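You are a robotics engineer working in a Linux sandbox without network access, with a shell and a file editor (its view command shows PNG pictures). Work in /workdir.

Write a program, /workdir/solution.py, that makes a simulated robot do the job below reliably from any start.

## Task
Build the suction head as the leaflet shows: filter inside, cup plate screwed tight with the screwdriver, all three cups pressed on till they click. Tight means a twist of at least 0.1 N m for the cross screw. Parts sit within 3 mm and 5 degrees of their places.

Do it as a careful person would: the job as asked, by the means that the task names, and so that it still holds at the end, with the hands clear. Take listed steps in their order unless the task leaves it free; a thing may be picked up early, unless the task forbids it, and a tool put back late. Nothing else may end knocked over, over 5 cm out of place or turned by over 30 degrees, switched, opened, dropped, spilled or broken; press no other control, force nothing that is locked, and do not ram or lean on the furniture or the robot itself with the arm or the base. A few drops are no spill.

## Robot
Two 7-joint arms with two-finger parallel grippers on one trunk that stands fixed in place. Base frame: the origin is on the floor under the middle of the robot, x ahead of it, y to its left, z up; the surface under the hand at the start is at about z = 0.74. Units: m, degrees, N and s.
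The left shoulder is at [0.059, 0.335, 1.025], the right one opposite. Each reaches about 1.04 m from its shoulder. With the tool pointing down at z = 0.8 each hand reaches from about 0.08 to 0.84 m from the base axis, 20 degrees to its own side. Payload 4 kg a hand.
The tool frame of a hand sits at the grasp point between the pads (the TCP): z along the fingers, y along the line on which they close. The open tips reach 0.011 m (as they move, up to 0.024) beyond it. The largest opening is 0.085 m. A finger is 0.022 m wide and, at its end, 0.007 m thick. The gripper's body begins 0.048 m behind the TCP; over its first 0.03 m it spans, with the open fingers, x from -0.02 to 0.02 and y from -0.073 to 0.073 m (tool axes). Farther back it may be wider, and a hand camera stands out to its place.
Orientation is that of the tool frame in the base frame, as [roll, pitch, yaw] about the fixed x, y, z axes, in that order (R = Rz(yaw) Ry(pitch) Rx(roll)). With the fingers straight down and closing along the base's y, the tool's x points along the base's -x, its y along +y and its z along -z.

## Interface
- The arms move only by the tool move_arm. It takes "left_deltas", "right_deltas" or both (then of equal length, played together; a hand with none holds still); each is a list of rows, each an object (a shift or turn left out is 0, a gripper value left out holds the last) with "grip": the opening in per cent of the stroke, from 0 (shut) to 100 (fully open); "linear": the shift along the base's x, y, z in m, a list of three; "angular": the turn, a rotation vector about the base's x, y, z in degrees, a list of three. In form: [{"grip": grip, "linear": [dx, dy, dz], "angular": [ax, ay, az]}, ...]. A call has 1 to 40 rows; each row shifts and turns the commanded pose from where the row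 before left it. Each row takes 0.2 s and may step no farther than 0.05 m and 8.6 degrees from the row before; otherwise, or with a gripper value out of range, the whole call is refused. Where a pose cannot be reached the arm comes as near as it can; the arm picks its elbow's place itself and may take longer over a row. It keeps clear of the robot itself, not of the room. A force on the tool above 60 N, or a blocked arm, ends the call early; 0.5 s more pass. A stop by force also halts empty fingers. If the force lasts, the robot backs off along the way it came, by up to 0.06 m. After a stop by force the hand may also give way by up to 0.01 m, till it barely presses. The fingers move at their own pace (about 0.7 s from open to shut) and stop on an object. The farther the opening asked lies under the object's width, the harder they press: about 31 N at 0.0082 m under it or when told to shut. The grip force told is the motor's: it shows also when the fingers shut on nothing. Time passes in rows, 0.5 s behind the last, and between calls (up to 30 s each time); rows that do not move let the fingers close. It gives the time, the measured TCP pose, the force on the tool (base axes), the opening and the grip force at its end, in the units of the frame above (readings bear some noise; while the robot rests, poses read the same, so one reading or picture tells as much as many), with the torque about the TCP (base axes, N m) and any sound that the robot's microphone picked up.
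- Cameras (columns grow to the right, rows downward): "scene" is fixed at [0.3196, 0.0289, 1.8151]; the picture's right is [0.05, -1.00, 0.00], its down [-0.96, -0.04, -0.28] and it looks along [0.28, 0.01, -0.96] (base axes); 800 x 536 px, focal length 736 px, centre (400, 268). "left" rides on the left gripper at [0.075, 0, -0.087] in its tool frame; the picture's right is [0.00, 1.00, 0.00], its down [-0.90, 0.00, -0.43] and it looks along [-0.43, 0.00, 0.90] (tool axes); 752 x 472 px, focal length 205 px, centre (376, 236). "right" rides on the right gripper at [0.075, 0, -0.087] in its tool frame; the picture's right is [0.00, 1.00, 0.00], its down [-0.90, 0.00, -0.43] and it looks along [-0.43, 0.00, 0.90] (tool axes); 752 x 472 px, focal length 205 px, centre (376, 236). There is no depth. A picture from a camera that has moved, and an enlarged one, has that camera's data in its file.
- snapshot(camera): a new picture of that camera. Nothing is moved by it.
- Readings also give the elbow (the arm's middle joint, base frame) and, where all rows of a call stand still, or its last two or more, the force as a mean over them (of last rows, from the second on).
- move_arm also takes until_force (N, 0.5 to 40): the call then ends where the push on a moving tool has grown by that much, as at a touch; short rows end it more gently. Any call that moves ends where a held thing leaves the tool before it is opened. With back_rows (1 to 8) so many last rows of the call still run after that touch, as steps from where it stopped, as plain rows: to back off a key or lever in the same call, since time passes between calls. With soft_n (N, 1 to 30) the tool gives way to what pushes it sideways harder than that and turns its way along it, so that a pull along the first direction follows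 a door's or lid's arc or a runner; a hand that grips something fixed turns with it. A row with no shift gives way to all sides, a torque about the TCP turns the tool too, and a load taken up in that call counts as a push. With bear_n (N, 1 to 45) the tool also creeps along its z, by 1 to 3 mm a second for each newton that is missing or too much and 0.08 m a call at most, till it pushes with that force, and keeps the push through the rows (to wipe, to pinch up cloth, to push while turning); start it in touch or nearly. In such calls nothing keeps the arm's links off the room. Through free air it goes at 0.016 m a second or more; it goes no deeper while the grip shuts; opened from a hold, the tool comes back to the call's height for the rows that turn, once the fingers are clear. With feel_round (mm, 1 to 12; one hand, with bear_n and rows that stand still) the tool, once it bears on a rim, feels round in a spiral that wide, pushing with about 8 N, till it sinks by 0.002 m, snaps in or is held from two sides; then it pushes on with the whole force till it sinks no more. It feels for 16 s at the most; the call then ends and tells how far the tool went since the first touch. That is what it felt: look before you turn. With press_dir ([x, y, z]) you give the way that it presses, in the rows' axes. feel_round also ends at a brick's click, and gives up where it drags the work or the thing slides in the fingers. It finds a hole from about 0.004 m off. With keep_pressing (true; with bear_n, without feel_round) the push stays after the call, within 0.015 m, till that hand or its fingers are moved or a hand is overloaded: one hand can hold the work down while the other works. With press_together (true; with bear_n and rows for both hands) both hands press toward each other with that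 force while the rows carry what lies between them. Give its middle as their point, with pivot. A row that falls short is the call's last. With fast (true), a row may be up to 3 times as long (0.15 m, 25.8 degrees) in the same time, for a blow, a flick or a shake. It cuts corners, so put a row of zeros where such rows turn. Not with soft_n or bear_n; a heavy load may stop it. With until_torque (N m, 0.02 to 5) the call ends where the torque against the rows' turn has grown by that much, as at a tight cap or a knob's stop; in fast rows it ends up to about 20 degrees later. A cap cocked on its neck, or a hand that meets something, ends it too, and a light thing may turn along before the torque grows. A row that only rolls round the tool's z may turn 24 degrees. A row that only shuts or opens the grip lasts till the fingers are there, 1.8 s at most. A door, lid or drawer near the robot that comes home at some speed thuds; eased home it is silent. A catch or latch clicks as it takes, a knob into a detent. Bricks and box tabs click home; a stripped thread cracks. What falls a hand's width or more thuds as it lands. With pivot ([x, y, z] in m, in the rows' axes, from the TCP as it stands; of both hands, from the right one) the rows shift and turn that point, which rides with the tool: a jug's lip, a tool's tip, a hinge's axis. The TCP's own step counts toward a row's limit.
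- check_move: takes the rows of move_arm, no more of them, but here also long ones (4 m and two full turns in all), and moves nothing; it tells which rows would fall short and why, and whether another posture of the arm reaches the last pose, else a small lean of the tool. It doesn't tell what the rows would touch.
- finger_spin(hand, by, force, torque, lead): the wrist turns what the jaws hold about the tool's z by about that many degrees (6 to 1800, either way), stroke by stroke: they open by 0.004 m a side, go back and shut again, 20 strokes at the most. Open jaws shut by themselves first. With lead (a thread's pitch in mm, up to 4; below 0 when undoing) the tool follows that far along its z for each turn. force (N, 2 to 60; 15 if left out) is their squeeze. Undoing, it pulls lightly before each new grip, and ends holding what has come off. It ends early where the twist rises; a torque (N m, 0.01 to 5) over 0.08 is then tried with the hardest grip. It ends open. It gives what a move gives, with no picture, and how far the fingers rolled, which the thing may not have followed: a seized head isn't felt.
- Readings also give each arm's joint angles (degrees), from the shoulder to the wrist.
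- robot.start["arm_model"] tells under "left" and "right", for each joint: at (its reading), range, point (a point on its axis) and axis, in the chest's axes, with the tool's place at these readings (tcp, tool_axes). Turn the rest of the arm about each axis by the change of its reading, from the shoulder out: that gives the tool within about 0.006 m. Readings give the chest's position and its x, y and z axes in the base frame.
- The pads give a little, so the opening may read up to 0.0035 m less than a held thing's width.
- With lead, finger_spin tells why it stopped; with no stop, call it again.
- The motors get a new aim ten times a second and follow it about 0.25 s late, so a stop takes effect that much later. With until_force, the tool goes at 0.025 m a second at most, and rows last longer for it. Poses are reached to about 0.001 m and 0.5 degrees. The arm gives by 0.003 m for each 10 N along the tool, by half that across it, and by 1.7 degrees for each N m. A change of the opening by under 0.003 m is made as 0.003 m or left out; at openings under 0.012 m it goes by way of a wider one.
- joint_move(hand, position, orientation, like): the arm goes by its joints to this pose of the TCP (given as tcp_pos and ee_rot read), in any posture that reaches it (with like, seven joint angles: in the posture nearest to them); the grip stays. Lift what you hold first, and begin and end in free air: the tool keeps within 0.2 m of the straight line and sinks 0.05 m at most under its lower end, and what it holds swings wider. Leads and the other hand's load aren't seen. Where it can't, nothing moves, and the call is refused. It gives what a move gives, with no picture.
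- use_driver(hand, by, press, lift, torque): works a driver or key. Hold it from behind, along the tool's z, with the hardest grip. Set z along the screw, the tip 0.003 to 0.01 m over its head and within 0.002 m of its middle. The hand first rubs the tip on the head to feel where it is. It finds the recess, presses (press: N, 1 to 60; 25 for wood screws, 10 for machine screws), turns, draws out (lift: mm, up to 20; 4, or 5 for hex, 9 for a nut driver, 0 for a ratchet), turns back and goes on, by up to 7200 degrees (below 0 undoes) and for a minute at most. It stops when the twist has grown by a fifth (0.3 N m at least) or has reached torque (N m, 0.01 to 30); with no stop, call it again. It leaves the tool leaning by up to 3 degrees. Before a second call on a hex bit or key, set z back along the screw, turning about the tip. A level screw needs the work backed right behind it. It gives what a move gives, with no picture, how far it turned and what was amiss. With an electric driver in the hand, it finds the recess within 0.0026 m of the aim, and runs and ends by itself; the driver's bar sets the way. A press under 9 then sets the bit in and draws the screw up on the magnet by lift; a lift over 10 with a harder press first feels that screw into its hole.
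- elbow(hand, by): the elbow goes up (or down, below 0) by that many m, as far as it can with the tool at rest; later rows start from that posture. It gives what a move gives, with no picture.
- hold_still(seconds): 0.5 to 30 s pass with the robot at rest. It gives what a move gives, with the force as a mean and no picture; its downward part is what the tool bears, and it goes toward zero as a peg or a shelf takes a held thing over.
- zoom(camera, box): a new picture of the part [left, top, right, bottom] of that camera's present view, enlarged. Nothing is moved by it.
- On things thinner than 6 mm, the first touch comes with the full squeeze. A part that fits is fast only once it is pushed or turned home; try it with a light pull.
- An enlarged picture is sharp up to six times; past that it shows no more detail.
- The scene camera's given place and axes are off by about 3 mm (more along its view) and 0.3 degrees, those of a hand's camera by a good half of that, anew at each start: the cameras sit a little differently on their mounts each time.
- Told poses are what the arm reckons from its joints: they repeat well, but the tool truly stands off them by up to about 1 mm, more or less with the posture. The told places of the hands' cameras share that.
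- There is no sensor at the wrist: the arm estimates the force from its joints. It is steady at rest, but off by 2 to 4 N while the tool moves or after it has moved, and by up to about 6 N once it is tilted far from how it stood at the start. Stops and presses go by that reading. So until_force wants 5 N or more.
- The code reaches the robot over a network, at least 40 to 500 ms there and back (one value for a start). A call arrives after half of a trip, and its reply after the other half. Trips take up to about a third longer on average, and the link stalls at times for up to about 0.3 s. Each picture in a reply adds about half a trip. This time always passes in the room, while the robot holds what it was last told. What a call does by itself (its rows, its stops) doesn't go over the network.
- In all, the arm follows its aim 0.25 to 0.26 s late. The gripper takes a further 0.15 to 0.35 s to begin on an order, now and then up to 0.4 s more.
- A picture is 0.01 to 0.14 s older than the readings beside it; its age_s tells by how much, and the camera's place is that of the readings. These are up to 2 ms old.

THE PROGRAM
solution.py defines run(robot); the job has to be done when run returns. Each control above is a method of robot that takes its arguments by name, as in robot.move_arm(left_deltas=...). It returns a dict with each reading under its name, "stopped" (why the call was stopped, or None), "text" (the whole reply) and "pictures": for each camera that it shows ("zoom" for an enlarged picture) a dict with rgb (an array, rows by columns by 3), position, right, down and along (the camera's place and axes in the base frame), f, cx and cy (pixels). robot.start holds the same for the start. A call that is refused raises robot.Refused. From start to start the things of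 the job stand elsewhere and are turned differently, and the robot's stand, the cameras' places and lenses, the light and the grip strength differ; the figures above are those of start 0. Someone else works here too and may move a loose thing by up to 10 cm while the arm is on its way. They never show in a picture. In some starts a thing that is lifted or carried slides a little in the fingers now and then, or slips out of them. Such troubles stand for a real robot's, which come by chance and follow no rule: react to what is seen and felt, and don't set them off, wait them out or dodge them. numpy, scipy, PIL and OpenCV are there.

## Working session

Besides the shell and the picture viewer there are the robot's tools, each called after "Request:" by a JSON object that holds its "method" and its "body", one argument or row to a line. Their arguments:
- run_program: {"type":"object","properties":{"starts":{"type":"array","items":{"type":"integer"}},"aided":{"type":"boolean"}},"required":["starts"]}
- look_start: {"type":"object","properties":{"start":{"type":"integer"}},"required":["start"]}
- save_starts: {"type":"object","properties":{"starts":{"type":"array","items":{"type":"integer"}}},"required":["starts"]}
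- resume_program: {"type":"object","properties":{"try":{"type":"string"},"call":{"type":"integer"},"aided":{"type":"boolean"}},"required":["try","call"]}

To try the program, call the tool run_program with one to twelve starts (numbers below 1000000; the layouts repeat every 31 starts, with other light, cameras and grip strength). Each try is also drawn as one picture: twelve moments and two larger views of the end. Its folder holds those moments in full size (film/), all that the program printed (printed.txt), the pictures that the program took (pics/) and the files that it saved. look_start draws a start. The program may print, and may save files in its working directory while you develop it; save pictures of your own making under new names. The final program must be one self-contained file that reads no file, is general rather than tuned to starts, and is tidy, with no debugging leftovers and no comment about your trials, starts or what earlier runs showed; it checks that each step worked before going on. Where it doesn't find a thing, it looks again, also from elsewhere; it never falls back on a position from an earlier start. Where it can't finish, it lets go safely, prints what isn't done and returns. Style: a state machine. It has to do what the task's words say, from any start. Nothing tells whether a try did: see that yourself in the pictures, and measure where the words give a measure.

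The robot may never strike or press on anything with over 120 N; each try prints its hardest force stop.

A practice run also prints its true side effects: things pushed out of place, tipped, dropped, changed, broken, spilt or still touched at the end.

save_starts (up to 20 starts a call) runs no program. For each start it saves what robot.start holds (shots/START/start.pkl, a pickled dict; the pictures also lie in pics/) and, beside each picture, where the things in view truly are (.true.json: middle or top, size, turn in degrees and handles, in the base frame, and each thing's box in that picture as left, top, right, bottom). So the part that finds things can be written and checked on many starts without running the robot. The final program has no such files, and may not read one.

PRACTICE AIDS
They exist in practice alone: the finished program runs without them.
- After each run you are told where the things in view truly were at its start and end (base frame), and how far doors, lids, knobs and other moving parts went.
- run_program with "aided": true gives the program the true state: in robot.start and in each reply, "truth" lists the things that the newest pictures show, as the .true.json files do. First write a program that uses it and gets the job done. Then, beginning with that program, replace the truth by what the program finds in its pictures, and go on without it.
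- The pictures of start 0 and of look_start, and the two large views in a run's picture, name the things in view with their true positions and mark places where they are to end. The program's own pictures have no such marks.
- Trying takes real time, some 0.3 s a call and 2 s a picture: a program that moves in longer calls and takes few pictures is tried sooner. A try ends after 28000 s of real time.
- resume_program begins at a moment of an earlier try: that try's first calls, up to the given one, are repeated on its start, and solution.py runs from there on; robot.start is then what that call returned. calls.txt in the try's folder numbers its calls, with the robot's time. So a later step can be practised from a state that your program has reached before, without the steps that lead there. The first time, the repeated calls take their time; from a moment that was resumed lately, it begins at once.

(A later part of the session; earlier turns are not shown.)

```bash
cd /workdir; cat src/20_vision* src/40_bench*
```

```text
# ----------------------------------------------------------------------- vision

SHADES = {"grey": (1 / 3, 1 / 3, 1 / 3), "dark": (-1 / 3, -1 / 3, -1 / 3), "blue": (-1.5, 0, 1.5),
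          "orange": (2, -1.5, -0.5), "red": (3, -3, 0), "green": (-2.5, 5, -2.5), "brass": (1, 1, -2)}


def smooth(image, sigma):
    return cv2.GaussianBlur(image.astype(np.float32), (0, 0), sigma)


def disc(radius):
    return cv2.getStructuringElement(cv2.MORPH_ELLIPSE, (2 * int(round(radius)) + 1,) * 2)


def grown(mask, pixels):
    return cv2.dilate(mask.astype(np.uint8), disc(pixels)) > 0


class View:
    """A picture with its camera. Its colours are scaled so that the table is near 1."""

    def __init__(self, picture, white, error=0.0, hidden=()):
        self.rgb = picture["rgb"].astype(np.float32) / np.float32(white)
        self.position = np.asarray(picture["position"], float) + error
        self.axes = np.array([picture[k] for k in ("right", "down", "along")], float)
        self.f, self.centre = picture["f"], np.array([picture["cx"], picture["cy"]]) - 0.5
        self.size = np.array(self.rgb.shape[1::-1])
        self.hidden = [solid for solid in hidden if self.cover([solid]).any()]
        self.shades = {}

    def shade(self, name):
        """The picture with its colours mixed so that one kind of surface stands out."""
        if name not in self.shades:
            self.shades[name] = self.roughness() if name == "rough" else self.rgb @ np.float32(SHADES[name])
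        return self.shades[name]

    def tint(self, name):
        """Like shade, but the same in light and shadow."""
        return smooth(self.shade(name), 0.8) / (smooth(self.rgb.max(axis=2), 0.8) + 0.06)

    def roughness(self):
        """Fine detail on colourless surfaces: a screw has it, the table and shadows have not."""
        grey = self.shade("grey")
        detail = smooth(np.abs(smooth(grey, 0.8) - smooth(grey, 2.2)), 1.4) / (smooth(grey, 15) + 0.05)
        detail = np.maximum(detail - 1.2 * np.median(detail), 0)
        coloured = (np.abs(self.tint("blue")) > 0.5) | (self.tint("green") > 0.6)
        return detail / (detail + 0.008) * (smooth(coloured, 3.5) < 0.06)

    def project(self, points):
        d = (np.asarray(points) - self.position) @ self.axes.T
        return self.centre + self.f * d[..., :2] / np.maximum(d[..., 2:], 0.005)

    def at_height(self, pixel, z):
        ray = np.append((np.asarray(pixel) - self.centre) / self.f, 1) @ self.axes
        return self.position + ray * (z - self.position[2]) / ray[2]

    def scale(self, point):
        """Pixels per metre at a point."""
        return self.f / max(0.005, (point - self.position) @ self.axes[2])

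    def shows(self, points, margin=3):
        uv = self.project(points)
        return np.all((uv > margin) & (uv < self.size - 1 - margin), axis=-1)

    def share(self, points):
        """The share of these points that are in the picture and not behind the robot."""
        us, vs = np.clip(self.project(points), 0, self.size - 1).round().astype(int).T
        return float(np.mean(self.shows(points) & ~self.cover(self.hidden)[vs, us]))

    def cover(self, solids):
        """The pixels that these solids cover."""
        mask = np.zeros(self.size[::-1], np.uint8)
        for solid in solids:
            corners = np.clip(self.project(solid), -2e4, 2e4).round().astype(np.int32)
            cv2.fillConvexPoly(mask, cv2.convexHull(corners), 1)
        return mask > 0

    def spots(self, mask, z, least, most):
        """The middles of the mask's blobs whose inner radius lies within bounds, at height z."""
        depth = cv2.distanceTransform(mask.astype(np.uint8), cv2.DIST_L2, 5)
        peaks = np.argwhere((depth > 0) & (depth == cv2.dilate(depth, np.ones((5, 5)))))
        found, taken = [], []
        for v, u in sorted(peaks, key=lambda p: -depth[p[0], p[1]])[:1500]:
            point = self.at_height((u, v), z)
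            radius = depth[v, u] / self.scale(point)
            if radius >= least and all(apart(point, p) > 1.6 * r for p, r in taken):
                taken.append((point, radius))
                if radius <= most:
                    found.append(point)
        return found

    def hull(self, solid):
        """A convex solid's corners on its outline, their pixels, and its edges' outward normals."""
        uv = self.project(solid)
        order = cv2.convexHull(uv.astype(np.float32), returnPoints=False)[:, 0]
        edges = np.roll(uv[order], -1, axis=0) - uv[order]
        keep = np.linalg.norm(edges, axis=1) > 1e-6
        return solid[order][keep], uv[order][keep], unit(edges[keep]) @ [[0, -1], [1, 0]]

    def outline(self, solids, hidden=(), count=160):
        """Points on the visible outline of a union of convex solids, and its normals in the picture."""
        hulls = [self.hull(s) for s in [*solids, *hidden, *self.hidden]]
        points, normals = [], []
        spans = [np.linalg.norm(np.roll(uv, -1, axis=0) - uv, axis=1) for _, uv, _ in hulls[:len(solids)]]
        spacing = sum(s.sum() for s in spans) / (3 * count)
        for i, span in enumerate(spans):
            corners, _, outward = hulls[i]
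            ends = np.cumsum(span)
            way = np.arange(spacing / 2, ends[-1], spacing)
            k = np.searchsorted(ends, way)
            back = ((ends[k] - way) / span[k])[:, None]
            p = back * corners[k] + (1 - back) * np.roll(corners, -1, axis=0)[k]
            uv, free = self.project(p) + 0.1 * outward[k], self.shows(p)
            for j, (_, pixels, sides) in enumerate(hulls):
                if j != i and len(pixels) > 2:
                    free &= (uv @ sides.T - np.sum(pixels * sides, axis=1)).max(axis=1) > 0
            points.append(p[free])
            normals.append(outward[k][free])
        points, normals = np.vstack(points), np.vstack(normals)
        every = max(1, len(points) // count)
        return points[::every], normals[::every]


class Camera:
    """One of the robot's cameras. Its place and error are told in the frame of what carries it."""

    def __init__(self, robot, name, carrier=np.eye(4)):
        self.robot, self.name = robot, name
        picture = robot.snapshot(camera=name)["pictures"][name]
        directions = np.transpose([picture[k] for k in ("right", "down", "along")])
        self.place = inverse(carrier) @ pose(picture["position"], directions)
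        self.f, self.centre = picture["f"], np.array([picture["cx"], picture["cy"]])
        self.size = np.array(picture["rgb"].shape[1::-1])
        self.white, self.error = np.ones(3), np.zeros(3)

    def look(self, point=None, radius=None, carrier=np.eye(4), hidden=()):
        """A new picture: the whole view, or enlarged so that it shows this radius round the point."""
        error = carrier[:3, :3] @ self.error
        if point is None:
            picture = self.robot.snapshot(camera=self.name)["pictures"][self.name]
        else:
            seen = apply(inverse(carrier @ self.place), point - error)
            scale = self.f / max(seen[2], 0.02)
            half = self.size * np.clip(radius * scale / self.size[1], 1 / 12, 1 / 2.02)
            middle = np.clip(self.centre + scale * seen[:2], half, self.size - half)
            corners = np.r_[middle - half, middle + half].tolist()
            picture = self.robot.zoom(camera=self.name, box=corners)["pictures"]["zoom"]
        return View(picture, self.white, error, hidden)

    def balance(self, view):
        """Takes the commonest colour of a picture, the table's, as white."""
        self.white = self.white * np.median(view.rgb.reshape(-1, 3), axis=0)


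class Edges:
    """Tells how well an outline, moved in many ways, lies on the edges of one picture."""

    def __init__(self, view, name, points, normals, doubt):
        self.view, self.points, self.normals, self.signed = view, points, normals, name != "grey"
        scale = view.scale(points.mean(axis=0))
        blur = max(1.1, 0.4 * doubt * scale, 0.0007 * scale if name == "rough" else 0)
        uv = view.project(points)
        border = 3 * (doubt * scale + blur) + 4
        self.corner = np.maximum(uv.min(axis=0) - border, 0).astype(int)
        right, bottom = (uv.max(axis=0) + border).astype(int)
        part = smooth(view.shade(name)[self.corner[1]:bottom, self.corner[0]:right], blur)
        self.slopes = np.dstack(np.gradient(part)[::-1]).astype(np.float32) * np.float32(2.5 * np.hypot(blur, 1.3))

    def strength(self, points):
        uv = (self.view.project(points) - self.corner).astype(np.float32)
        slope = cv2.remap(self.slopes, uv[..., 0], uv[..., 1], cv2.INTER_CUBIC)
        across = -np.sum(slope * self.normals, axis=-1)
        along = slope[..., 0] * self.normals[:, 1] - slope[..., 1] * self.normals[:, 0]
        edge = np.maximum((across if self.signed else np.abs(across)) - 0.7 * np.abs(along), 0)
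        return edge / (edge + 0.25)


def fit(views, looks, T, shift, twist=(0, 0, 0), frame=np.eye(3), hidden=(), rounds=4, tries=160):
    """Moves a model from pose T till its outlines lie on the edges of the pictures.

    looks is a list of (shade name, solids). shift and twist tell how far the pose may be off
    along and about the axes of frame. Returns the pose and its quality, from 0 to 1.
    """
    random = np.random.default_rng(0)
    leeway = np.r_[shift, np.radians(twist)]
    size = max(np.linalg.norm(s, axis=1).max() for _, solids in looks for s in solids)
    mean, spread, quality = np.zeros(6), np.diag((leeway > 0) * 1.0), 0.0

    def placed(x):
        change = np.atleast_2d(x) * leeway
        return Rotation.from_rotvec(change[:, 3:] @ frame.T).as_matrix() @ T[:3, :3], origin(T) + change[:, :3] @ frame.T

    doubt = max(max(shift), 0.5 * size * leeway[3:].max())
    for _ in range(rounds):
        now = pose(*[a[0] for a in placed(mean)][::-1])
        edges = []
        for view, (name, solids) in itertools.product(views, looks):
            points, normals = view.outline(moved(now, solids), hidden)
            if len(points) >= 12:
                edges.append((Edges(view, name, points, normals, doubt), apply(inverse(now), points)))
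        if not edges:
            return T, 0.0
        for _ in range(4):
            x = np.clip(mean + random.standard_normal((tries, 6)) @ spread, -3, 3)
            x[0] = mean
            R, p = placed(x)
            marks = np.mean([e.strength(local @ R.transpose(0, 2, 1) + p[:, None]).mean(axis=1) for e, local in edges], 0)
            best = x[np.argsort(-marks * (1 - 0.006 * np.sum(x ** 2, axis=1)))[:tries // 8]]
            values, vectors = np.linalg.eigh(np.cov(best.T) + np.outer(best.mean(0) - mean, best.mean(0) - mean) / 2)
            mean, spread, quality = best.mean(axis=0), (vectors * np.sqrt(np.maximum(values, 0))).T, marks.max()
        doubt /= 3
        spread = 1.3 * spread + np.diag(leeway > 0) * 0.3 * doubt / max(max(shift), 1e-4)
    return pose(*[a[0] for a in placed(mean)][::-1]), float(quality)


# -------------------------------------------------------------------- the bench

class Relief:
    """A map of how high things stand on the table, to keep hands and loads clear of them."""
    CORNER, CELL, SHAPE = np.array([0.05, -0.7]), 0.001, (1100, 1500)
    MARGINS = (0.001, 0.003, 0.006, 0.012)

    def __init__(self, solids):
        self.maps = {0: np.full(self.SHAPE, TABLE, np.float32)}
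        for solid in sorted(solids, key=lambda s: s[:, 2].max()):
            corners = ((solid[:, :2] - self.CORNER) / self.CELL)[:, ::-1].round().astype(np.int32)
            cv2.fillConvexPoly(self.maps[0], cv2.convexHull(corners), float(max(TABLE, solid[:, 2].max())))

    def height(self, points, margin=0):
        """The greatest height within the margin round each point."""
        if margin not in self.maps:
            self.maps[margin] = cv2.dilate(self.maps[0], disc(margin / self.CELL))
        cells = np.clip(((points[..., :2] - self.CORNER) / self.CELL).round(), 0, np.array(self.SHAPE) - 1).astype(int)
        return self.maps[margin][cells[..., 0], cells[..., 1]]

    def lift(self, points, clearance):
        """How far the points have to rise to clear all that stands near them."""
        return float((self.height(points, self.MARGINS[-1]) + clearance - points[:, 2]).max())

    def shows(self, thing, eye):
        """Whether nearly all of a thing can be seen from the eye."""
        rays = np.linspace(np.vstack(thing.solids)[::5], eye, 80)[3:]
        return np.mean(np.all(self.height(rays, self.MARGINS[0]) < rays[..., 2], axis=0)) > 0.9

    def room(self, points):
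        """The widest of the margins that the points keep from all that stands on the table."""
        room = 0.0
        for margin in self.MARGINS:
            if np.any(points[..., 2] < self.height(points, margin) - 1e-4):
                break
            room = margin
        return room


def best_place(view, tint, marks, gaps, z, xs, ys, yaws):
    """The level pose at which the marks show this tint and the gaps do not, and how well."""
    image, best = np.clip(view.tint(tint), 0, 0.8), (pose(), -1.0)
    grid = np.stack([*np.meshgrid(xs, ys), np.full((len(ys), len(xs)), z)], axis=-1)

    def mean_at(points):
        pixels = [view.project(grid + p).astype(np.float32) for p in points]
        return np.mean([cv2.remap(image, uv[..., 0], uv[..., 1], cv2.INTER_LINEAR) for uv in pixels], axis=0)

    for yaw in yaws:
        match = mean_at(marks @ turn(Z, yaw).T) - mean_at(gaps @ turn(Z, yaw).T)
        if match.max() > best[1]:
            best = pose(grid[np.unravel_index(match.argmax(), match.shape)], turn(Z, yaw)), float(match.max())
    return best


def likely_poses(views, tint, marks, around, reach, doubt, face_up):
    """Of many random poses near a point, those at which the marks show this tint most in all the pictures."""
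    R = Rotation.random(int(8e7 * reach ** 2), 0).as_matrix()
    R = R[R[:, 2, 2] > 0] if face_up else R
    places = around + np.random.default_rng(0).uniform(-reach, reach, (len(R), 3))
    points, votes = marks @ R.transpose(0, 2, 1) + places[:, None], 0
    for view in views:
        image, scale = np.clip(view.tint(tint), 0, 1), view.scale(around)
        image = smooth(image, 0.6 * doubt * scale) - smooth(image, 2.5 * doubt * scale)
        pixels = np.clip(view.project(points), 0, view.size - 1).astype(int)
        votes = votes + image[pixels[..., 1], pixels[..., 0]].mean(axis=1)
    return [pose(places[i], R[i]) for i in np.argsort(-votes)[:200]]


def find_housing(view):
    T, match = best_place(view, "red", ring(0.0222, 0, n=16), np.vstack([ring(r, 0, n=8) for r in (0.015, 0.029)]),
                          TABLE + HOUSING_TOP, np.arange(0.35, 0.8, 0.0015), np.arange(-0.35, 0.45, 0.0015), [0])
    return T if match > 0.2 else None


def find_leaflet(view):
    T, match = best_place(view, "blue", LEAFLET_PRINT, LEAFLET_PRINT + 0.025 * Y, TABLE,
                          np.arange(0.7, 1.1, 0.004), np.arange(-0.4, 0.55, 0.004), np.arange(-24, 25, 3))
    return T if match > 0.35 else None


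class Bench:
    """What is known of the work place: the fixtures, the head so far, and the loose things."""
    LEAST_QUALITY = {AIR_FILTER: 0.45, CUP_PLATE: 0.45, SCREW: 0.44, SUCTION_CUP: 0.45, DRIVER: 0.35}

    def __init__(self, housing, leaflet):
        self.housing, self.leaflet = housing, leaflet
        self.mounted, self.loose, self.misses = [], [], []

    def all(self, kind):
        return [thing for thing in self.loose if thing.kind is kind]

    def built_in(self, kind):
        return [thing for thing in self.mounted if thing.kind is kind]

    def unseen(self, kind):
        return kind.count - len(self.built_in(kind)) - len(self.all(kind))

    def forget(self, thing):
        self.loose = [other for other in self.loose if other is not thing]

    def note(self, thing):
        """Lists a thing that fits its picture, in place of one at its spot or else of the one seen longest ago."""
        if thing.quality < self.LEAST_QUALITY[thing.kind]:
            return False
        for other in self.all(thing.kind):
            if apart(other.middle, thing.middle) < 0.6 * thing.kind.radius:
                self.forget(other)
        self.loose.append(thing)
        if self.unseen(thing.kind) < 0:
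            self.forget(self.all(thing.kind)[0])
        return True

    def seats(self, kind):
        """The poses in which the parts of a kind belong; the screws as they stand before they are driven."""
        places = {AIR_FILTER: [-FILTER_DEPTH * Z], CUP_PLATE: [0 * Z], SCREW: SCREW_HOLES, SUCTION_CUP: NIPPLES + CUP_SEAT * Z}
        return [self.housing @ pose(place) for place in places[kind]]

    def free_seats(self, kind):
        return [seat for seat in self.seats(kind)
                if all(apart(origin(seat), thing.middle) > 0.02 for thing in self.built_in(kind))]

    def fixed_solids(self):
        return moved(self.housing, BASE_PLATE + HOUSING + RACK + PEGS) + moved(self.leaflet, LEAFLET) \
            + [s for thing in self.mounted for s in thing.solids]

    def relief(self, without=None, more=()):
        return Relief(self.fixed_solids() + [s for t in self.loose if t is not without for s in t.solids] + list(more))

    def tops(self, kind):
        """The solids on which a thing may rest: the low ones, and those of the head."""
        if not self.built_in(CUP_PLATE):
            head = HOUSING[:1]
        else:
            head = TRIANGLE + BOSS + [ring(0.002, LOOSE_CUP, c) for c in NIPPLES if kind is SUCTION_CUP]
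        return moved(self.housing, BASE_PLATE + RACK), moved(self.housing, head)

    def floors(self, kind, point):
        """The levels on which a thing may rest at this place."""
        def inside(solid):
            return cv2.pointPolygonTest(cv2.convexHull(solid[:, :2].astype(np.float32)), point[:2].tolist(), True)

        low, high = self.tops(kind)
        leeway = 0.002 if kind is SCREW else 0.006
        levels = {round(solid[:, 2].max(), 4) for solid in low + high if inside(solid) > -leeway}
        return levels if any(inside(solid) > leeway for solid in low) else levels | {TABLE}

    def footings(self, kind, view, point):
        """Where a thing may rest that seems to be at this point over the table."""
        height, pixel = point[2] - TABLE, view.project(point)
        levels = {round(solid[:, 2].max(), 4) for tops in self.tops(kind) for solid in tops} | {TABLE}
        feet = {level: view.at_height(pixel, level + height) - height * Z for level in sorted(levels)}
        return [foot for level, foot in feet.items() if level in self.floors(kind, foot)]

    def on_table(self, point):
        return np.all(np.abs(point - origin(self.housing))[:2] < TABLE_HALF)

    def bare_levels(self, view):
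        """For each pixel the height of the bare, level surface that it shows; 0 on and near all else."""
        tops = sum(self.tops(SCREW), [])
        details = RACK_HOLES + (PLATE_HOLES + PIN_HOLE if self.built_in(CUP_PLATE) else TAPPED_HOLES + SEAL + PIN)
        solids = self.fixed_solids() + moved(raised(self.housing, 1e-4), details) \
            + [s for thing in self.loose if thing.kind is not SCREW for s in thing.solids]
        levels = np.full(view.size[::-1], TABLE, np.float32)
        for solid in sorted(solids, key=lambda s: s[:, 2].max()):
            levels[view.cover([solid])] = 0
            if any(np.array_equal(solid, top) for top in tops):
                levels[view.cover([solid[solid[:, 2] > solid[:, 2].max() - 1e-4]])] = solid[:, 2].max()
        levels[view.cover(view.hidden)] = 0
        margin = disc(0.0025 * view.scale(view.at_height((view.size - 1) / 2, TABLE)))
        return levels * (cv2.erode(levels, margin) == cv2.dilate(levels, margin))

    def recognise(self, kind, view, guesses, doubt, before=None):
        """The resting thing that fits the picture best; in doubt it lies or stands as it was seen before.

        A guess is a footing and a hint of the direction.
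        """
        def merit(thing):
            return thing.quality + (0.08 if before and abs(before.axis[2] - thing.axis[2]) < 0.5 else 0)

        poses = [before.pose] if before else []
        for foot, hint in guesses:
            if kind in (AIR_FILTER, SCREW, SUCTION_CUP):
                poses.append(kind.standing(foot))
            if kind in (SCREW, SUCTION_CUP):
                poses.append(kind.upended(foot))
            if kind is CUP_PLATE:
                poses += [kind.standing(foot, hint + a) for a in (0, 120, 240)]
            else:
                poses += [kind.lying(foot, a) for a in ([hint] if kind is DRIVER else range(0, 360, 45))]
        twist = 3 if kind in (CUP_PLATE, DRIVER) else 15
        rough = sorted((self.refit(Thing(kind, T), view, doubt, twist, 3, 64) for T in poses), key=merit)
        best = max(self.rated([self.refit(thing, view, doubt / 2, twist / 3) for thing in rough[-3:]], [view]), key=merit)
        return best if view.share(np.vstack(best.solids)) > 0.6 else Thing(kind, best.pose, 0.0)

    def recognise_leaning(self, level, views):
        """The thing, tilted any way, that fits pictures from several sides best; level is how it seemed to rest."""
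        kind, to_middle = level.kind, pose(level.kind.length / 2 * Z)
        looks = [(name, moved(inverse(to_middle), solids)) for name, solids in self.looks(level)]
        name, solids = ("green", moved(inverse(to_middle), GREEN_ENDS)) if kind is DRIVER else looks[0]
        marks, doubt = np.array([solid.mean(axis=0) for solid in solids]), min(kind.radius / 4, 0.007)
        starts = likely_poses(views, name, marks, level.middle, min(kind.radius, 0.07), doubt, kind in (CUP_PLATE, AIR_FILTER))
        leeway = np.array([[doubt] * 3, [min(15, np.degrees(doubt / kind.radius) * 1.5)] * 3])
        rough = sorted((fit(views, looks, T, *leeway, rounds=2, tries=64) for T in starts), key=lambda r: -r[1])
        fine = [fit(views, looks, T, *leeway / 2, rounds=5) for T, _ in rough[:8]]
        return self.settled(max(self.rated([Thing(kind, T @ inverse(to_middle), quality) for T, quality in fine], views),
                                key=lambda thing: thing.quality))

    def settled(self, thing):
        """Heights are hard to measure: a thing that was fitted as nearly resting level does so."""
        kind, ends = thing.kind, np.outer([0, thing.kind.length], Z)
        degrees, distance = (14, 0.007) if kind in (SCREW, DRIVER) else (3, 0.004)
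        for floor in self.floors(kind, thing.middle):
            foot, yaw = np.append(thing.middle[:2], floor), bearing(thing.pose[:3, 0])
            for T in (kind.lying(foot, bearing(thing.axis)), kind.standing(foot, yaw), kind.upended(foot)):
                if angle(T[:3, 2], thing.axis) < degrees and np.abs(apply(T - thing.pose, ends)).max() < distance:
                    return Thing(kind, T, thing.quality)
        return thing

    def looks(self, thing):
        on_rack = abs(thing.floor - TABLE - RACK_TOP) < 0.002
        return SCREW_ON_WOOD if thing.kind is SCREW and on_rack else thing.kind.looks

    def rated(self, things, views):
        """The fitted things; as outlines alone do not tell a screw, half of its quality is its contrast."""
        if things[0].kind is not SCREW:
            return things
        grounds = [(view, self.bare_levels(view) > 0) for view in views]
        return [Thing(SCREW, t.pose, (t.quality + np.mean([self.contrast(t, *g) for g in grounds])) / 2) for t in things]

    def contrast(self, screw, view, bare):
        """How much more a screw's pixels look like a screw than the bare ones round them."""
        image, scale = view.shade(self.looks(screw)[0][0]), view.scale(screw.middle)
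        inside = view.cover(screw.solids)
        around = grown(inside, 0.004 * scale) & ~grown(inside, 0.0015 * scale) & bare
        if not around.any() or not inside.any():
            return 0.0
        return float(image[inside].mean() - image[around].mean()) * min(1.0, bare[inside].mean() / 0.6)

    def refit(self, thing, view, doubt, twist, rounds=4, tries=160):
        """Fits a thing that rests on a level surface anew."""
        kind, looks = thing.kind, self.looks(thing)
        if kind is not CUP_PLATE and not thing.lies:
            return Thing(kind, *fit([view], looks, thing.pose, (doubt, doubt, 0), rounds=rounds, tries=tries))
        to_middle = pose(kind.length / 2 * Z)
        looks = [(name, moved(inverse(to_middle), solids)) for name, solids in looks]
        frame = axes(Z, X if thing.upright else thing.axis)
        T, quality = fit([view], looks, thing.pose @ to_middle, (doubt, doubt, 0),
                         (0, twist / 2 if kind is SUCTION_CUP else 0, twist), frame, rounds=rounds, tries=tries)
        return Thing(kind, T @ inverse(to_middle), quality)

    def coloured_spots(self, view, passed_over):
        """What may be a filter, plate, cup or screwdriver in a picture: its kind and guesses of its place."""
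        known = [s for thing in self.built_in(SUCTION_CUP) + passed_over for s in thing.solids]
        free = ~grown(view.cover(known + view.hidden + moved(self.leaflet, LEAFLET)), 3)

        def spots(mask, height, least, most):
            return [p for p in view.spots(mask & free, TABLE + height, least, most) if self.on_table(p)][:6]

        rack = grown(view.cover(moved(self.housing, RACK + PEGS)), 5)
        warm = view.tint("orange") > np.where(rack, 0.72, 0.3)
        brass = spots((view.tint("brass") > 0.35) & ~rack, 0.015, 0.004, 0.013)
        green = spots(view.tint("green") > 0.4, 0.017, 0.005, 0.02)
        found = [(SUCTION_CUP, [(p, None)]) for p in spots(view.tint("blue") > 0.5, 0.028, 0.009, 0.03)]
        found += [(AIR_FILTER, [(p, None)]) for p in spots(warm, 0.025, 0.011, 0.026)]
        found.append((CUP_PLATE, [((a + b) / 2 + 0.029 * np.cross(Z, unit(b - a)), bearing(b - a) - 90)
                                  for a, b in itertools.permutations(brass, 2) if 0.07 < apart(a, b) < 0.12]))
        found.append((DRIVER, [(a - 0.012 * unit(b - a), bearing(b - a))
                               for a, b in itertools.permutations(green, 2) if abs(apart(a, b) - 0.079) < 0.012]))
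        found = [(kind, [(foot, hint) for point, hint in guesses for foot in self.footings(kind, view, point)])
                 for kind, guesses in found if len(self.built_in(kind)) < kind.count]
        return [(kind, guesses) for kind, guesses in found if guesses]

    def small_marks(self, view):
        """The footings of what may be a screw in an enlarged picture, the strongest mark first."""
        scale, levels = view.scale(view.at_height((view.size - 1) / 2, TABLE)), self.bare_levels(view)
        grey, bare = view.shade("grey"), levels > 0
        ground = smooth(grey * bare, 0.002 * scale) / smooth(bare, 0.002 * scale).clip(0.01)
        detail = np.minimum(np.abs(smooth(grey, 0.0005 * scale) / ground.clip(0.1) - 1), 0.12)
        marks, plain = smooth(detail * bare, 0.004 * scale), smooth(detail, 2) < 0.02
        peaks = (marks == cv2.dilate(marks, disc(0.006 * scale))) & (marks > 0.018) & bare
        found = []
        for v, u in sorted(np.argwhere(peaks), key=lambda peak: -marks[peak[0], peak[1]]):
            foot = view.at_height((u, v), levels[v, u] + 0.004) - 0.004 * Z
            around = foot + ring(0.019, 0, n=24)
            if self.on_table(foot) and view.shows(around).all():
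                us, vs = view.project(around).round().astype(int).T
                if (plain & bare)[vs, us].sum() >= max(4, 0.7 * bare[vs, us].sum()):
                    found.append(foot)
        return found
```

```bash
cd /workdir; cat src/50_planner* src/70_job*
```

```text
# --------------------------------------------------------------------- planning

HOVER, CLIMB = 0.05, 1.5
ROOM_COST = {0.012: 0, 0.006: 1, 0.003: 3, 0.001: 7, 0.0: np.inf}
BLADE_GRIPS = ((0.085, 0), (0.07, 3), (0.055, 5), (0.04, 7))

# Ways to pinch a lying screw: slant to its axis, place along it, span, inset in the pads, cost.
SCREW_PINCHES = [(0, 0.0157, 0.011, 0.008, 0), (0, 0.0157, 0.011, 0.0035, 1), (0, 0.0157, 0.011, -0.0035, 1),
                 (25, 0.012, 0.015, 0.009, 2), (-25, 0.012, 0.015, 0.009, 2),
                 (45, 0.0105, 0.018, 0.009, 4), (-45, 0.0105, 0.018, 0.009, 4),
                 (90, 0.009, 0.019, 0.008, 6), (90, 0.009, 0.019, 0.0045, 7), (90, 0.009, 0.019, -0.0045, 7)]


@dataclass
class Grasp:
    """A way to take a thing: the tool's pose and the opening with which the fingers come."""
    pose: np.ndarray
    opening: float
    cost: float
    arm: Arm = None


def hovers(arm, grasp):
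    """Whether the hand stands over a grasp, ready to go down."""
    return near(arm.pose, arm.within_reach(raised(grasp.pose, HOVER)), 0.015, 20)


def lookout(arm, point, yaw, relief):
    """The tool pose at a point for a look downward, or as much higher as the bench asks."""
    T = pose(point, tool_axes(yaw))
    return arm.within_reach(raised(T, max(0, relief.lift(apply(T, arm.points()), 0.015))))


def flight(arm, goals, relief, least):
    """Waypoints through the goals that clear the bench and keep the least height over the table; a load stays low."""
    poses, points = [arm.pose] + arm.path(goals, 0.008, 3), arm.points()
    lifts = np.array([max(relief.lift(p, 0.016), TABLE + least - p[:, 2].min()) for p in (apply(T, points) for T in poses)])
    level = np.array([origin(T)[2] for T in poses])
    heights = level + (lifts if arm.load else np.maximum(lifts, 0))
    heights[[0, -1]] = np.maximum(heights, level)[[0, -1]]
    way = np.cumsum([0] + [apart(origin(a), origin(b)) + difference(a, b)[1] / 1000 for a, b in zip(poses, poses[1:])])
    heights = (heights - CLIMB * np.abs(way[:, None] - way)).max(axis=1)
    heights = np.minimum(np.maximum.accumulate(heights), np.maximum.accumulate(heights[::-1])[::-1])
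    corners = cv2.approxPolyDP(np.float32([way, heights]).T.copy(), 0.003, False)[:, 0, 0]
    kept = sorted({0, *np.abs(way - corners[:, None]).argmin(axis=1), len(poses) - 1})
    return [arm.within_reach(raised(poses[i], heights[i] - level[i])) for i in kept]


def hold_of(T, thing):
    """How a thing sits in a hand at pose T. The x axis of a turned part is taken to point toward the wrist."""
    hold = inverse(T) @ thing.pose
    return hold if thing.kind is CUP_PLATE else pose(origin(hold), axes(hold[:3, 2], 0.01 * X - Z))


def plain_grasps(thing, at, more_cost=0.0):
    """Grasps across the axis of a standing or lying thing, so far along it."""
    kind, standing, spot = thing.kind, not thing.lies, thing.along(at)
    tilt = swing(Z, thing.axis * np.sign(thing.axis[2])) if standing else np.eye(3)
    yaws = range(0, 360, 15) if standing else bearing(thing.axis) + np.array([0, 180])
    steep = thing.upright or kind is DRIVER
    pitches = range(-30, 31, 10) if steep else range(-50, 51, 10)
    floor = thing.floor
    for yaw, pitch in itertools.product(yaws, pitches):
        T = pose(spot, tilt @ tool_axes(yaw) @ turn(Y, pitch))
        T = backed(T, fingertip(kind.width) - kind.grip_depth)
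        T = raised(T, max(0, floor + 0.003 - apply(T, pad(kind.width))[:, 2].min()))
        for play, cost in ((0.016, 0), (0.008, 2)):
            yield Grasp(T, kind.width + play, more_cost + cost + abs(pitch) / (6 if steep else 25))


def pinch(point, floor, yaw, pitch, inset):
    """The tool pose with the fingertips just over the floor and the point this far inside the pads.

    The inset is counted from the pads' edge on the tool's -x side, or from the other edge if below 0.
    """
    R = tool_axes(yaw) @ turn(Y, pitch)
    outline = pad(SCREW.width) @ R.T
    low = outline[:, 2].min()
    a, b, level = outline[:-1], outline[1:], low + 0.0045
    cut = (a[:, 2] < level) != (b[:, 2] < level)
    edges = a[cut] + (b - a)[cut] * ((level - a[cut, 2]) / (b - a)[cut, 2])[:, None]
    spot = edges[1 if inset > 0 else 0] + inset * unit(edges[0] - edges[1])
    return pose([*(point - spot)[:2], floor + 0.001 - low], R)


def head_grasps(screw):
    """Grasps on a lying screw's head that leave its shank free."""
    head, floor = screw.along(SCREW.grip_at), screw.middle[2] - SCREW.lying_height
    for pitch, (play, cost) in itertools.product(range(0, 51, 10), ((0.007, 0), (0.004, 2))):
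        yield Grasp(pinch(head, floor, bearing(-screw.axis), -pitch, 0.0035), SCREW.width + play, cost + pitch / 10)


def any_screw_grasps(screw):
    """Grasps that are only good for moving a screw: across it, aslant, or end to end."""
    floor = screw.middle[2] - SCREW.lying_height
    for (slant, at, span, inset, cost), back, pitch in itertools.product(SCREW_PINCHES, (0, 180), range(-50, 51, 10)):
        T = pinch(screw.along(at), floor, bearing(screw.axis) + slant + back, pitch, inset)
        for play, more in ((0.007, 0), (0.004, 2)):
            yield Grasp(T, span + play, cost + more + abs(pitch) / 20)


def shank_grasps(screw):
    """Grasps on a screw that stands on its head, aslant so that it can be laid down."""
    for yaw, pitch in itertools.product(range(0, 360, 15), range(-40, 41, 10)):
        T = backed(pose(screw.along(0.005), tool_axes(yaw) @ turn(Y, pitch)), fingertip(0.006) - 0.004)
        yield Grasp(T, 0.018, (40 - abs(pitch)) / 10)


def grasps_on(thing, for_good):
    """The ways to take a thing: for good, or just to move it to another place."""
    kind = thing.kind
    if kind is DRIVER:
        return [grasp for at, cost in BLADE_GRIPS for grasp in plain_grasps(thing, at, cost)]
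    if kind is AIR_FILTER and not thing.upright:
        return [] if for_good else plain_grasps(thing, kind.length / 2)
    if kind is not SCREW or thing.upright:
        return plain_grasps(thing, kind.grip_at)
    if for_good:
        return head_grasps(thing) if thing.lies else []
    if not thing.lies:
        return shank_grasps(thing)
    return [*any_screw_grasps(thing), *plain_grasps(thing, kind.grip_at, 12)]


def awkwardness(arm, T, opening, relief):
    """How tight a tool pose is for reach and room; infinite if it cannot be taken."""
    strain = arm.strain(T)
    if np.isinf(strain):
        return strain
    local = hand_points(round(opening, 3))
    sag = 0.06 * (fingertip(opening) - local[:, 2:])
    return strain + ROOM_COST[relief.room(apply(T, local) - sag * Z)]


def best_goal(arm, hold, opening, goals, relief, limit=np.inf):
    """Of the goals (a pose of the load and its cost), the best one: its whole cost, and the load's pose."""
    best, release = (limit, None), inverse(hold)
    for goal, cost in goals:
        if cost < best[0]:
            cost += awkwardness(arm, goal @ release, opening, relief)
            best = (cost, goal) if cost < best[0] else best
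    return best


def best_grasp(arms, thing, grasps, goals, relief, tried, limit=np.inf):
    """The grasp that takes the thing to one of the goals with the least cost under the limit, or None."""
    rated = []
    for grasp, arm in itertools.product(grasps, arms):
        cost = grasp.cost + awkwardness(arm, grasp.pose, grasp.opening, relief)
        if cost < limit:
            cost += 4 * sum(near(grasp.pose, T, 0.012, 20) for T in tried) + difference(arm.pose, grasp.pose)[1] / 180
            cost -= 3 * hovers(arm, grasp)
            rated.append(Grasp(grasp.pose, grasp.opening, cost, arm))
    best = None
    for grasp in sorted(rated, key=lambda g: g.cost)[:80]:
        if grasp.cost < limit:
            hold = hold_of(grasp.pose, thing)
            cost, goal = best_goal(grasp.arm, hold, grasp.opening, goals, relief, limit - grasp.cost)
            if goal is not None:
                limit = grasp.cost + cost
                best = Grasp(grasp.pose, grasp.opening, limit, grasp.arm)
    return best


def spun(seats):
    """Goals for a round part: the seats, turned any way."""
    return [(seat @ pose(R=turn(Z, a)), 0) for seat in seats for a in range(0, 360, 15)]


def spare_places(kind, relief, side):
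    """Goals just over bare table that both hands reach; a screw is best left pointing at the arm on this side."""
    grid = [np.array([x, y, TABLE]) for x in np.arange(0.34, 0.53, 0.03) for y in np.arange(-0.2, 0.33, 0.04)]
    around = np.vstack([ring(r + kind.radius, 0) for r in (-kind.radius, 0, 0.02, 0.04, 0.06)])
    free = [p for p in grid if relief.height(p + around, 0.012).max() < TABLE + 0.001]
    goals = []
    for point, a in itertools.product(sorted(free, key=lambda p: apart(p, (0.44, 0.06)))[:2], range(0, 360, 15)):
        foot = point + 0.003 * Z
        if kind is SCREW:
            cost, tip_raised = abs(wrap(a + 35 * side)) / 40, pose(point + 0.016 * Z, axes(heading(a) - 0.45 * Z, Z))
            goals += [(kind.lying(foot, a), cost), (tip_raised, cost + 8), (kind.standing(foot, a), 14), (kind.upended(foot, a), 22)]
        else:
            goals.append((kind.standing(foot, a), 0))
        if kind is AIR_FILTER:
            goals.append((kind.upended(foot, a), 0))
        if kind in (AIR_FILTER, SUCTION_CUP):
            goals.append((kind.lying(foot, a), 12 + abs(wrap(a - 180)) / 40))
    return sorted(goals, key=lambda goal: goal[1])

# ---------------------------------------------------------------------- the job

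WORK_AREA = box(np.linspace(0.35, 0.85, 9), np.linspace(-0.25, 0.4, 9), [TABLE])
HANDOVER = pose([0.42, -0.06, 0.805], axes([0, 1, 1], Z))
HANDLE_HOLD = inverse(pose(0.155 * Z, axes(-Z, Y)))


class Job(Worker):
    """The state machine. Each state returns the next one; after a Setback it is entered anew by way of recover."""
    PATIENCE = 24

    def __init__(self, robot):
        super().__init__(robot)
        self.interrupted, self.felt_home = None, {CUP_PLATE: [], SUCTION_CUP: []}
        self.head, self.tight = None, 0
        self.blade_hold = None

    def run(self):
        state, visits = self.get_ready, Counter()
        while state:
            visits[state] += 1
            if visits[state] > self.PATIENCE:
                state = self.give_up
            try:
                following = state()
            except Setback as setback:
                print(f"{state.__name__}: {setback}")
                if state != self.recover:
                    self.interrupted, visits[self.recover] = state, 0
                following = self.recover
            state = following

    def get_ready(self):
        for arm in self.arms:
            arm.unwind()
            arm.calibrate()
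            arm.lift(0.09, step=0.045)
            for arm.parking in arm.parkings:
                arm.go(arm.parking)
                if self.scene.look(hidden=arm.solids).share(WORK_AREA) > 0.95:
                    break
        return self.find_fixtures

    def find_fixtures(self):
        if self.bench:
            self.park()
        self.scene.balance(self.scene.look(np.array([0.5, 0.05, TABLE]), 0.15))
        view = self.scene.look()
        housing, leaflet = find_housing(view), find_leaflet(view)
        if housing is None or leaflet is None:
            raise Setback("the housing or the leaflet is not to be seen")
        looks = [("red", SEAL), ("dark", TAPPED_HOLES)]
        housing, _ = fit([self.scene.look(origin(housing), 0.06)], looks, housing, (0.002, 0.002, 0))
        self.bench = Bench(housing, leaflet)
        places = []
        for yaw in (60, 240):
            self.hover(self.left, origin(housing) + 0.07 * Z, yaw)
            T, quality = fit([self.left.look(origin(housing), 0.06)], looks, housing, (0.006, 0.006, 0), (0, 0, 2), rounds=5)
            if quality < 0.4:
                raise Setback("the housing is not where it seemed to be")
            places.append(T)
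        error = np.mean([origin(T) for T in places], axis=0) - origin(housing)
        yaw = np.mean([bearing(T[:3, 0]) for T in places])
        self.scene.error = self.scene.error + error
        self.bench = Bench(pose(origin(housing) + error, turn(Z, yaw)), shifted(leaflet, error))
        return self.insert_filter

    def insert_filter(self):
        seats = self.bench.seats(AIR_FILTER)
        if self.confirm(AIR_FILTER, seats):
            return self.clear_round_housing
        goals = spun(seats)
        arm = self.fetch(AIR_FILTER, goals)
        goal = self.bring(arm, self.choose_goal(arm, goals), 0.045, [("red", moved(pose(FILTER_DEPTH * Z), SEAL))])
        self.set_in(arm, goal, FILTER_DEPTH, 0.004, probing(0.0015, 2))
        self.release(arm)
        return self.insert_filter

    def clear_round_housing(self):
        """Moves away the screws and cups that the growing head would overhang."""
        self.survey()
        bench = self.bench
        head = moved(bench.housing, CUP_PLATE.solids) + [s for seat in bench.seats(SUCTION_CUP) for s in moved(seat, CUP)]
        for thing in bench.all(SCREW) + bench.all(SUCTION_CUP):
            places = self.resting_places(thing.kind, 1)
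            if apart(thing.middle, origin(bench.housing)) < 0.16:
                now, later = (self.plan(thing, places, self.arms, False, more=more) for more in ((), head))
                if now and (not later or later.cost > now.cost + 2.5) and self.move_aside(thing, 1):
                    return self.clear_round_housing
        return self.seat_plate

    def seat_plate(self):
        if self.confirm(CUP_PLATE, self.felt_home[CUP_PLATE]):
            return self.stand_screw
        goal = self.bench.housing
        arm = self.fetch(CUP_PLATE, [(goal, 0)])
        self.bring(arm, goal, 0.035)
        self.set_in(arm, goal, 0.014, 0.0035, probing(0.0012, 2))
        self.felt_home[CUP_PLATE] = [goal]
        self.bench.mounted.append(Thing(CUP_PLATE, goal))
        self.release(arm)
        return self.seat_plate

    def stand_screw(self):
        seats = [raised(seat, -SCREW_TRAVEL * (i < self.tight)) for i, seat in enumerate(self.bench.seats(SCREW))]
        if self.confirm(SCREW, seats):
            return self.take_driver
        goals = spun([raised(seat, 0.002) for seat in self.bench.free_seats(SCREW)])
        arm = self.fetch(SCREW, goals)
        if abs(arm.opening - SCREW.width) > 0.002:
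            raise Setback("the screw is not held by its head")
        goal = self.bring(arm, self.choose_goal(arm, goals), 0.016, [("dark", [ring(0.0034, PLATE_TOP - 0.0025)])])
        self.set_in(arm, goal, PLATE_TOP - 0.002, 0.003, probing(0.0012, 2))
        self.release(arm, 0.005)
        return self.stand_screw

    def take_driver(self):
        """The right hand lifts the screwdriver by its blade, and the left takes its handle from behind."""
        giver = self.fetch(DRIVER, [(HANDOVER, 0)], [self.right])
        self.blade_hold = giver.load.pose
        self.travel(giver, HANDOVER @ inverse(giver.load.pose))
        self.hand_over(giver, HANDLE_HOLD, 0.031)
        return self.tighten

    def tighten(self):
        if not self.left.load:
            return self.take_driver
        if self.head is None:
            self.head = self.find_head(self.left, self.bench.seats(SCREW)[self.tight])
        if self.head is None:
            return self.return_driver
        self.drive(self.left, self.head)
        self.head, self.tight = None, self.tight + 1
        return self.tighten if self.tight < SCREW.count else self.return_driver

    def return_driver(self):
        if self.left.load:
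            self.travel(self.left, HANDOVER @ inverse(self.left.load.pose))
            self.hand_over(self.left, self.blade_hold, DRIVER.width)
            self.put_down(self.right, self.resting_places(DRIVER, self.right.side))
        if self.at_home(self.find(DRIVER)[0]):
            return self.press_cup if self.tight == SCREW.count else self.stand_screw
        goals = self.resting_places(DRIVER, self.right.side)
        self.put_down(self.fetch(DRIVER, goals), goals)
        return self.return_driver

    def press_cup(self):
        if self.confirm(SUCTION_CUP, self.felt_home[SUCTION_CUP]):
            print("The suction head is built.")
            return None
        goals = spun(self.bench.free_seats(SUCTION_CUP))
        arm = self.fetch(SUCTION_CUP, goals)
        seat = self.choose_goal(arm, goals)
        nipple = moved(pose(-NIPPLES[0] - CUP_SEAT * Z), BRASS[1:2]) + lathe((-0.005, 0.0078), (0.0005, 0.0078))
        goal = self.bring(arm, seat, 0.032, [("brass", nipple)])
        grasp, clicks = goal @ inverse(arm.load.pose), arm.clicks
        self.set_in(arm, goal, 0.01, 0.012, [np.zeros(3)])
        arm.press(origin(grasp)[2] - 0.004)
        if arm.clicks == clicks and origin(arm.pose)[2] > origin(grasp)[2] + 0.005:
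            raise Setback("the cup does not go onto the nipple")
        self.release(arm, 0.012)
        if arm.clicks == clicks:
            self.push_home(arm, goal)
        if arm.clicks == clicks:
            raise Setback("the cup does not click")
        self.bench.mounted.append(Thing(SUCTION_CUP, seat))
        self.felt_home[SUCTION_CUP] = [cup.pose for cup in self.bench.built_in(SUCTION_CUP)]
        if not self.straighten(arm, goal, grasp):
            print("A cup may not stand quite straight.")
        return self.press_cup

    def recover(self):
        """Lifts the hands clear and frees them; only a screwdriver in working hold is kept."""
        self.upset = True
        for arm in sorted(self.arms, key=lambda arm: bool(arm.load)):
            if self.bench and not near(arm.pose, arm.parking, 0.01, 5):
                arm.lift(HOVER if not arm.load else 0.03)
            if arm.load and not (arm.load.kind is DRIVER and near(arm.load.pose, HANDLE_HOLD, 0.05, 30)):
                self.put_down(arm, self.resting_places(arm.load.kind, arm.side))
            if self.bench and not arm.load and not arm.can_follow([raised(arm.pose, 0.01), arm.parking]):
                arm.lift(max(0.01, origin(arm.parking)[2] + HOVER - origin(arm.pose)[2]))
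                arm.unwind()
        return self.interrupted

    def give_up(self):
        """Leaves the hands empty and clear, and tells what is not done."""
        if DRIVER in self.homes:
            with suppress(Setback):
                self.return_driver()
        for arm in self.arms:
            with suppress(Setback):
                if arm.load:
                    arm.lower(arm.held.floor - TABLE + 0.005, step=0.005)
                    self.release(arm)
        if self.bench:
            with suppress(Setback):
                self.park()
        for kind in (AIR_FILTER, CUP_PLATE, SCREW, SUCTION_CUP):
            missing = len(self.bench.free_seats(kind)) if self.bench else kind.count
            if missing:
                print(f"Not done: {missing} x {kind.name} not in place.")
        if self.tight < SCREW.count:
            print(f"Not done: {SCREW.count - self.tight} x screw not tight.")


def run(robot):
    Job(robot).run()
```

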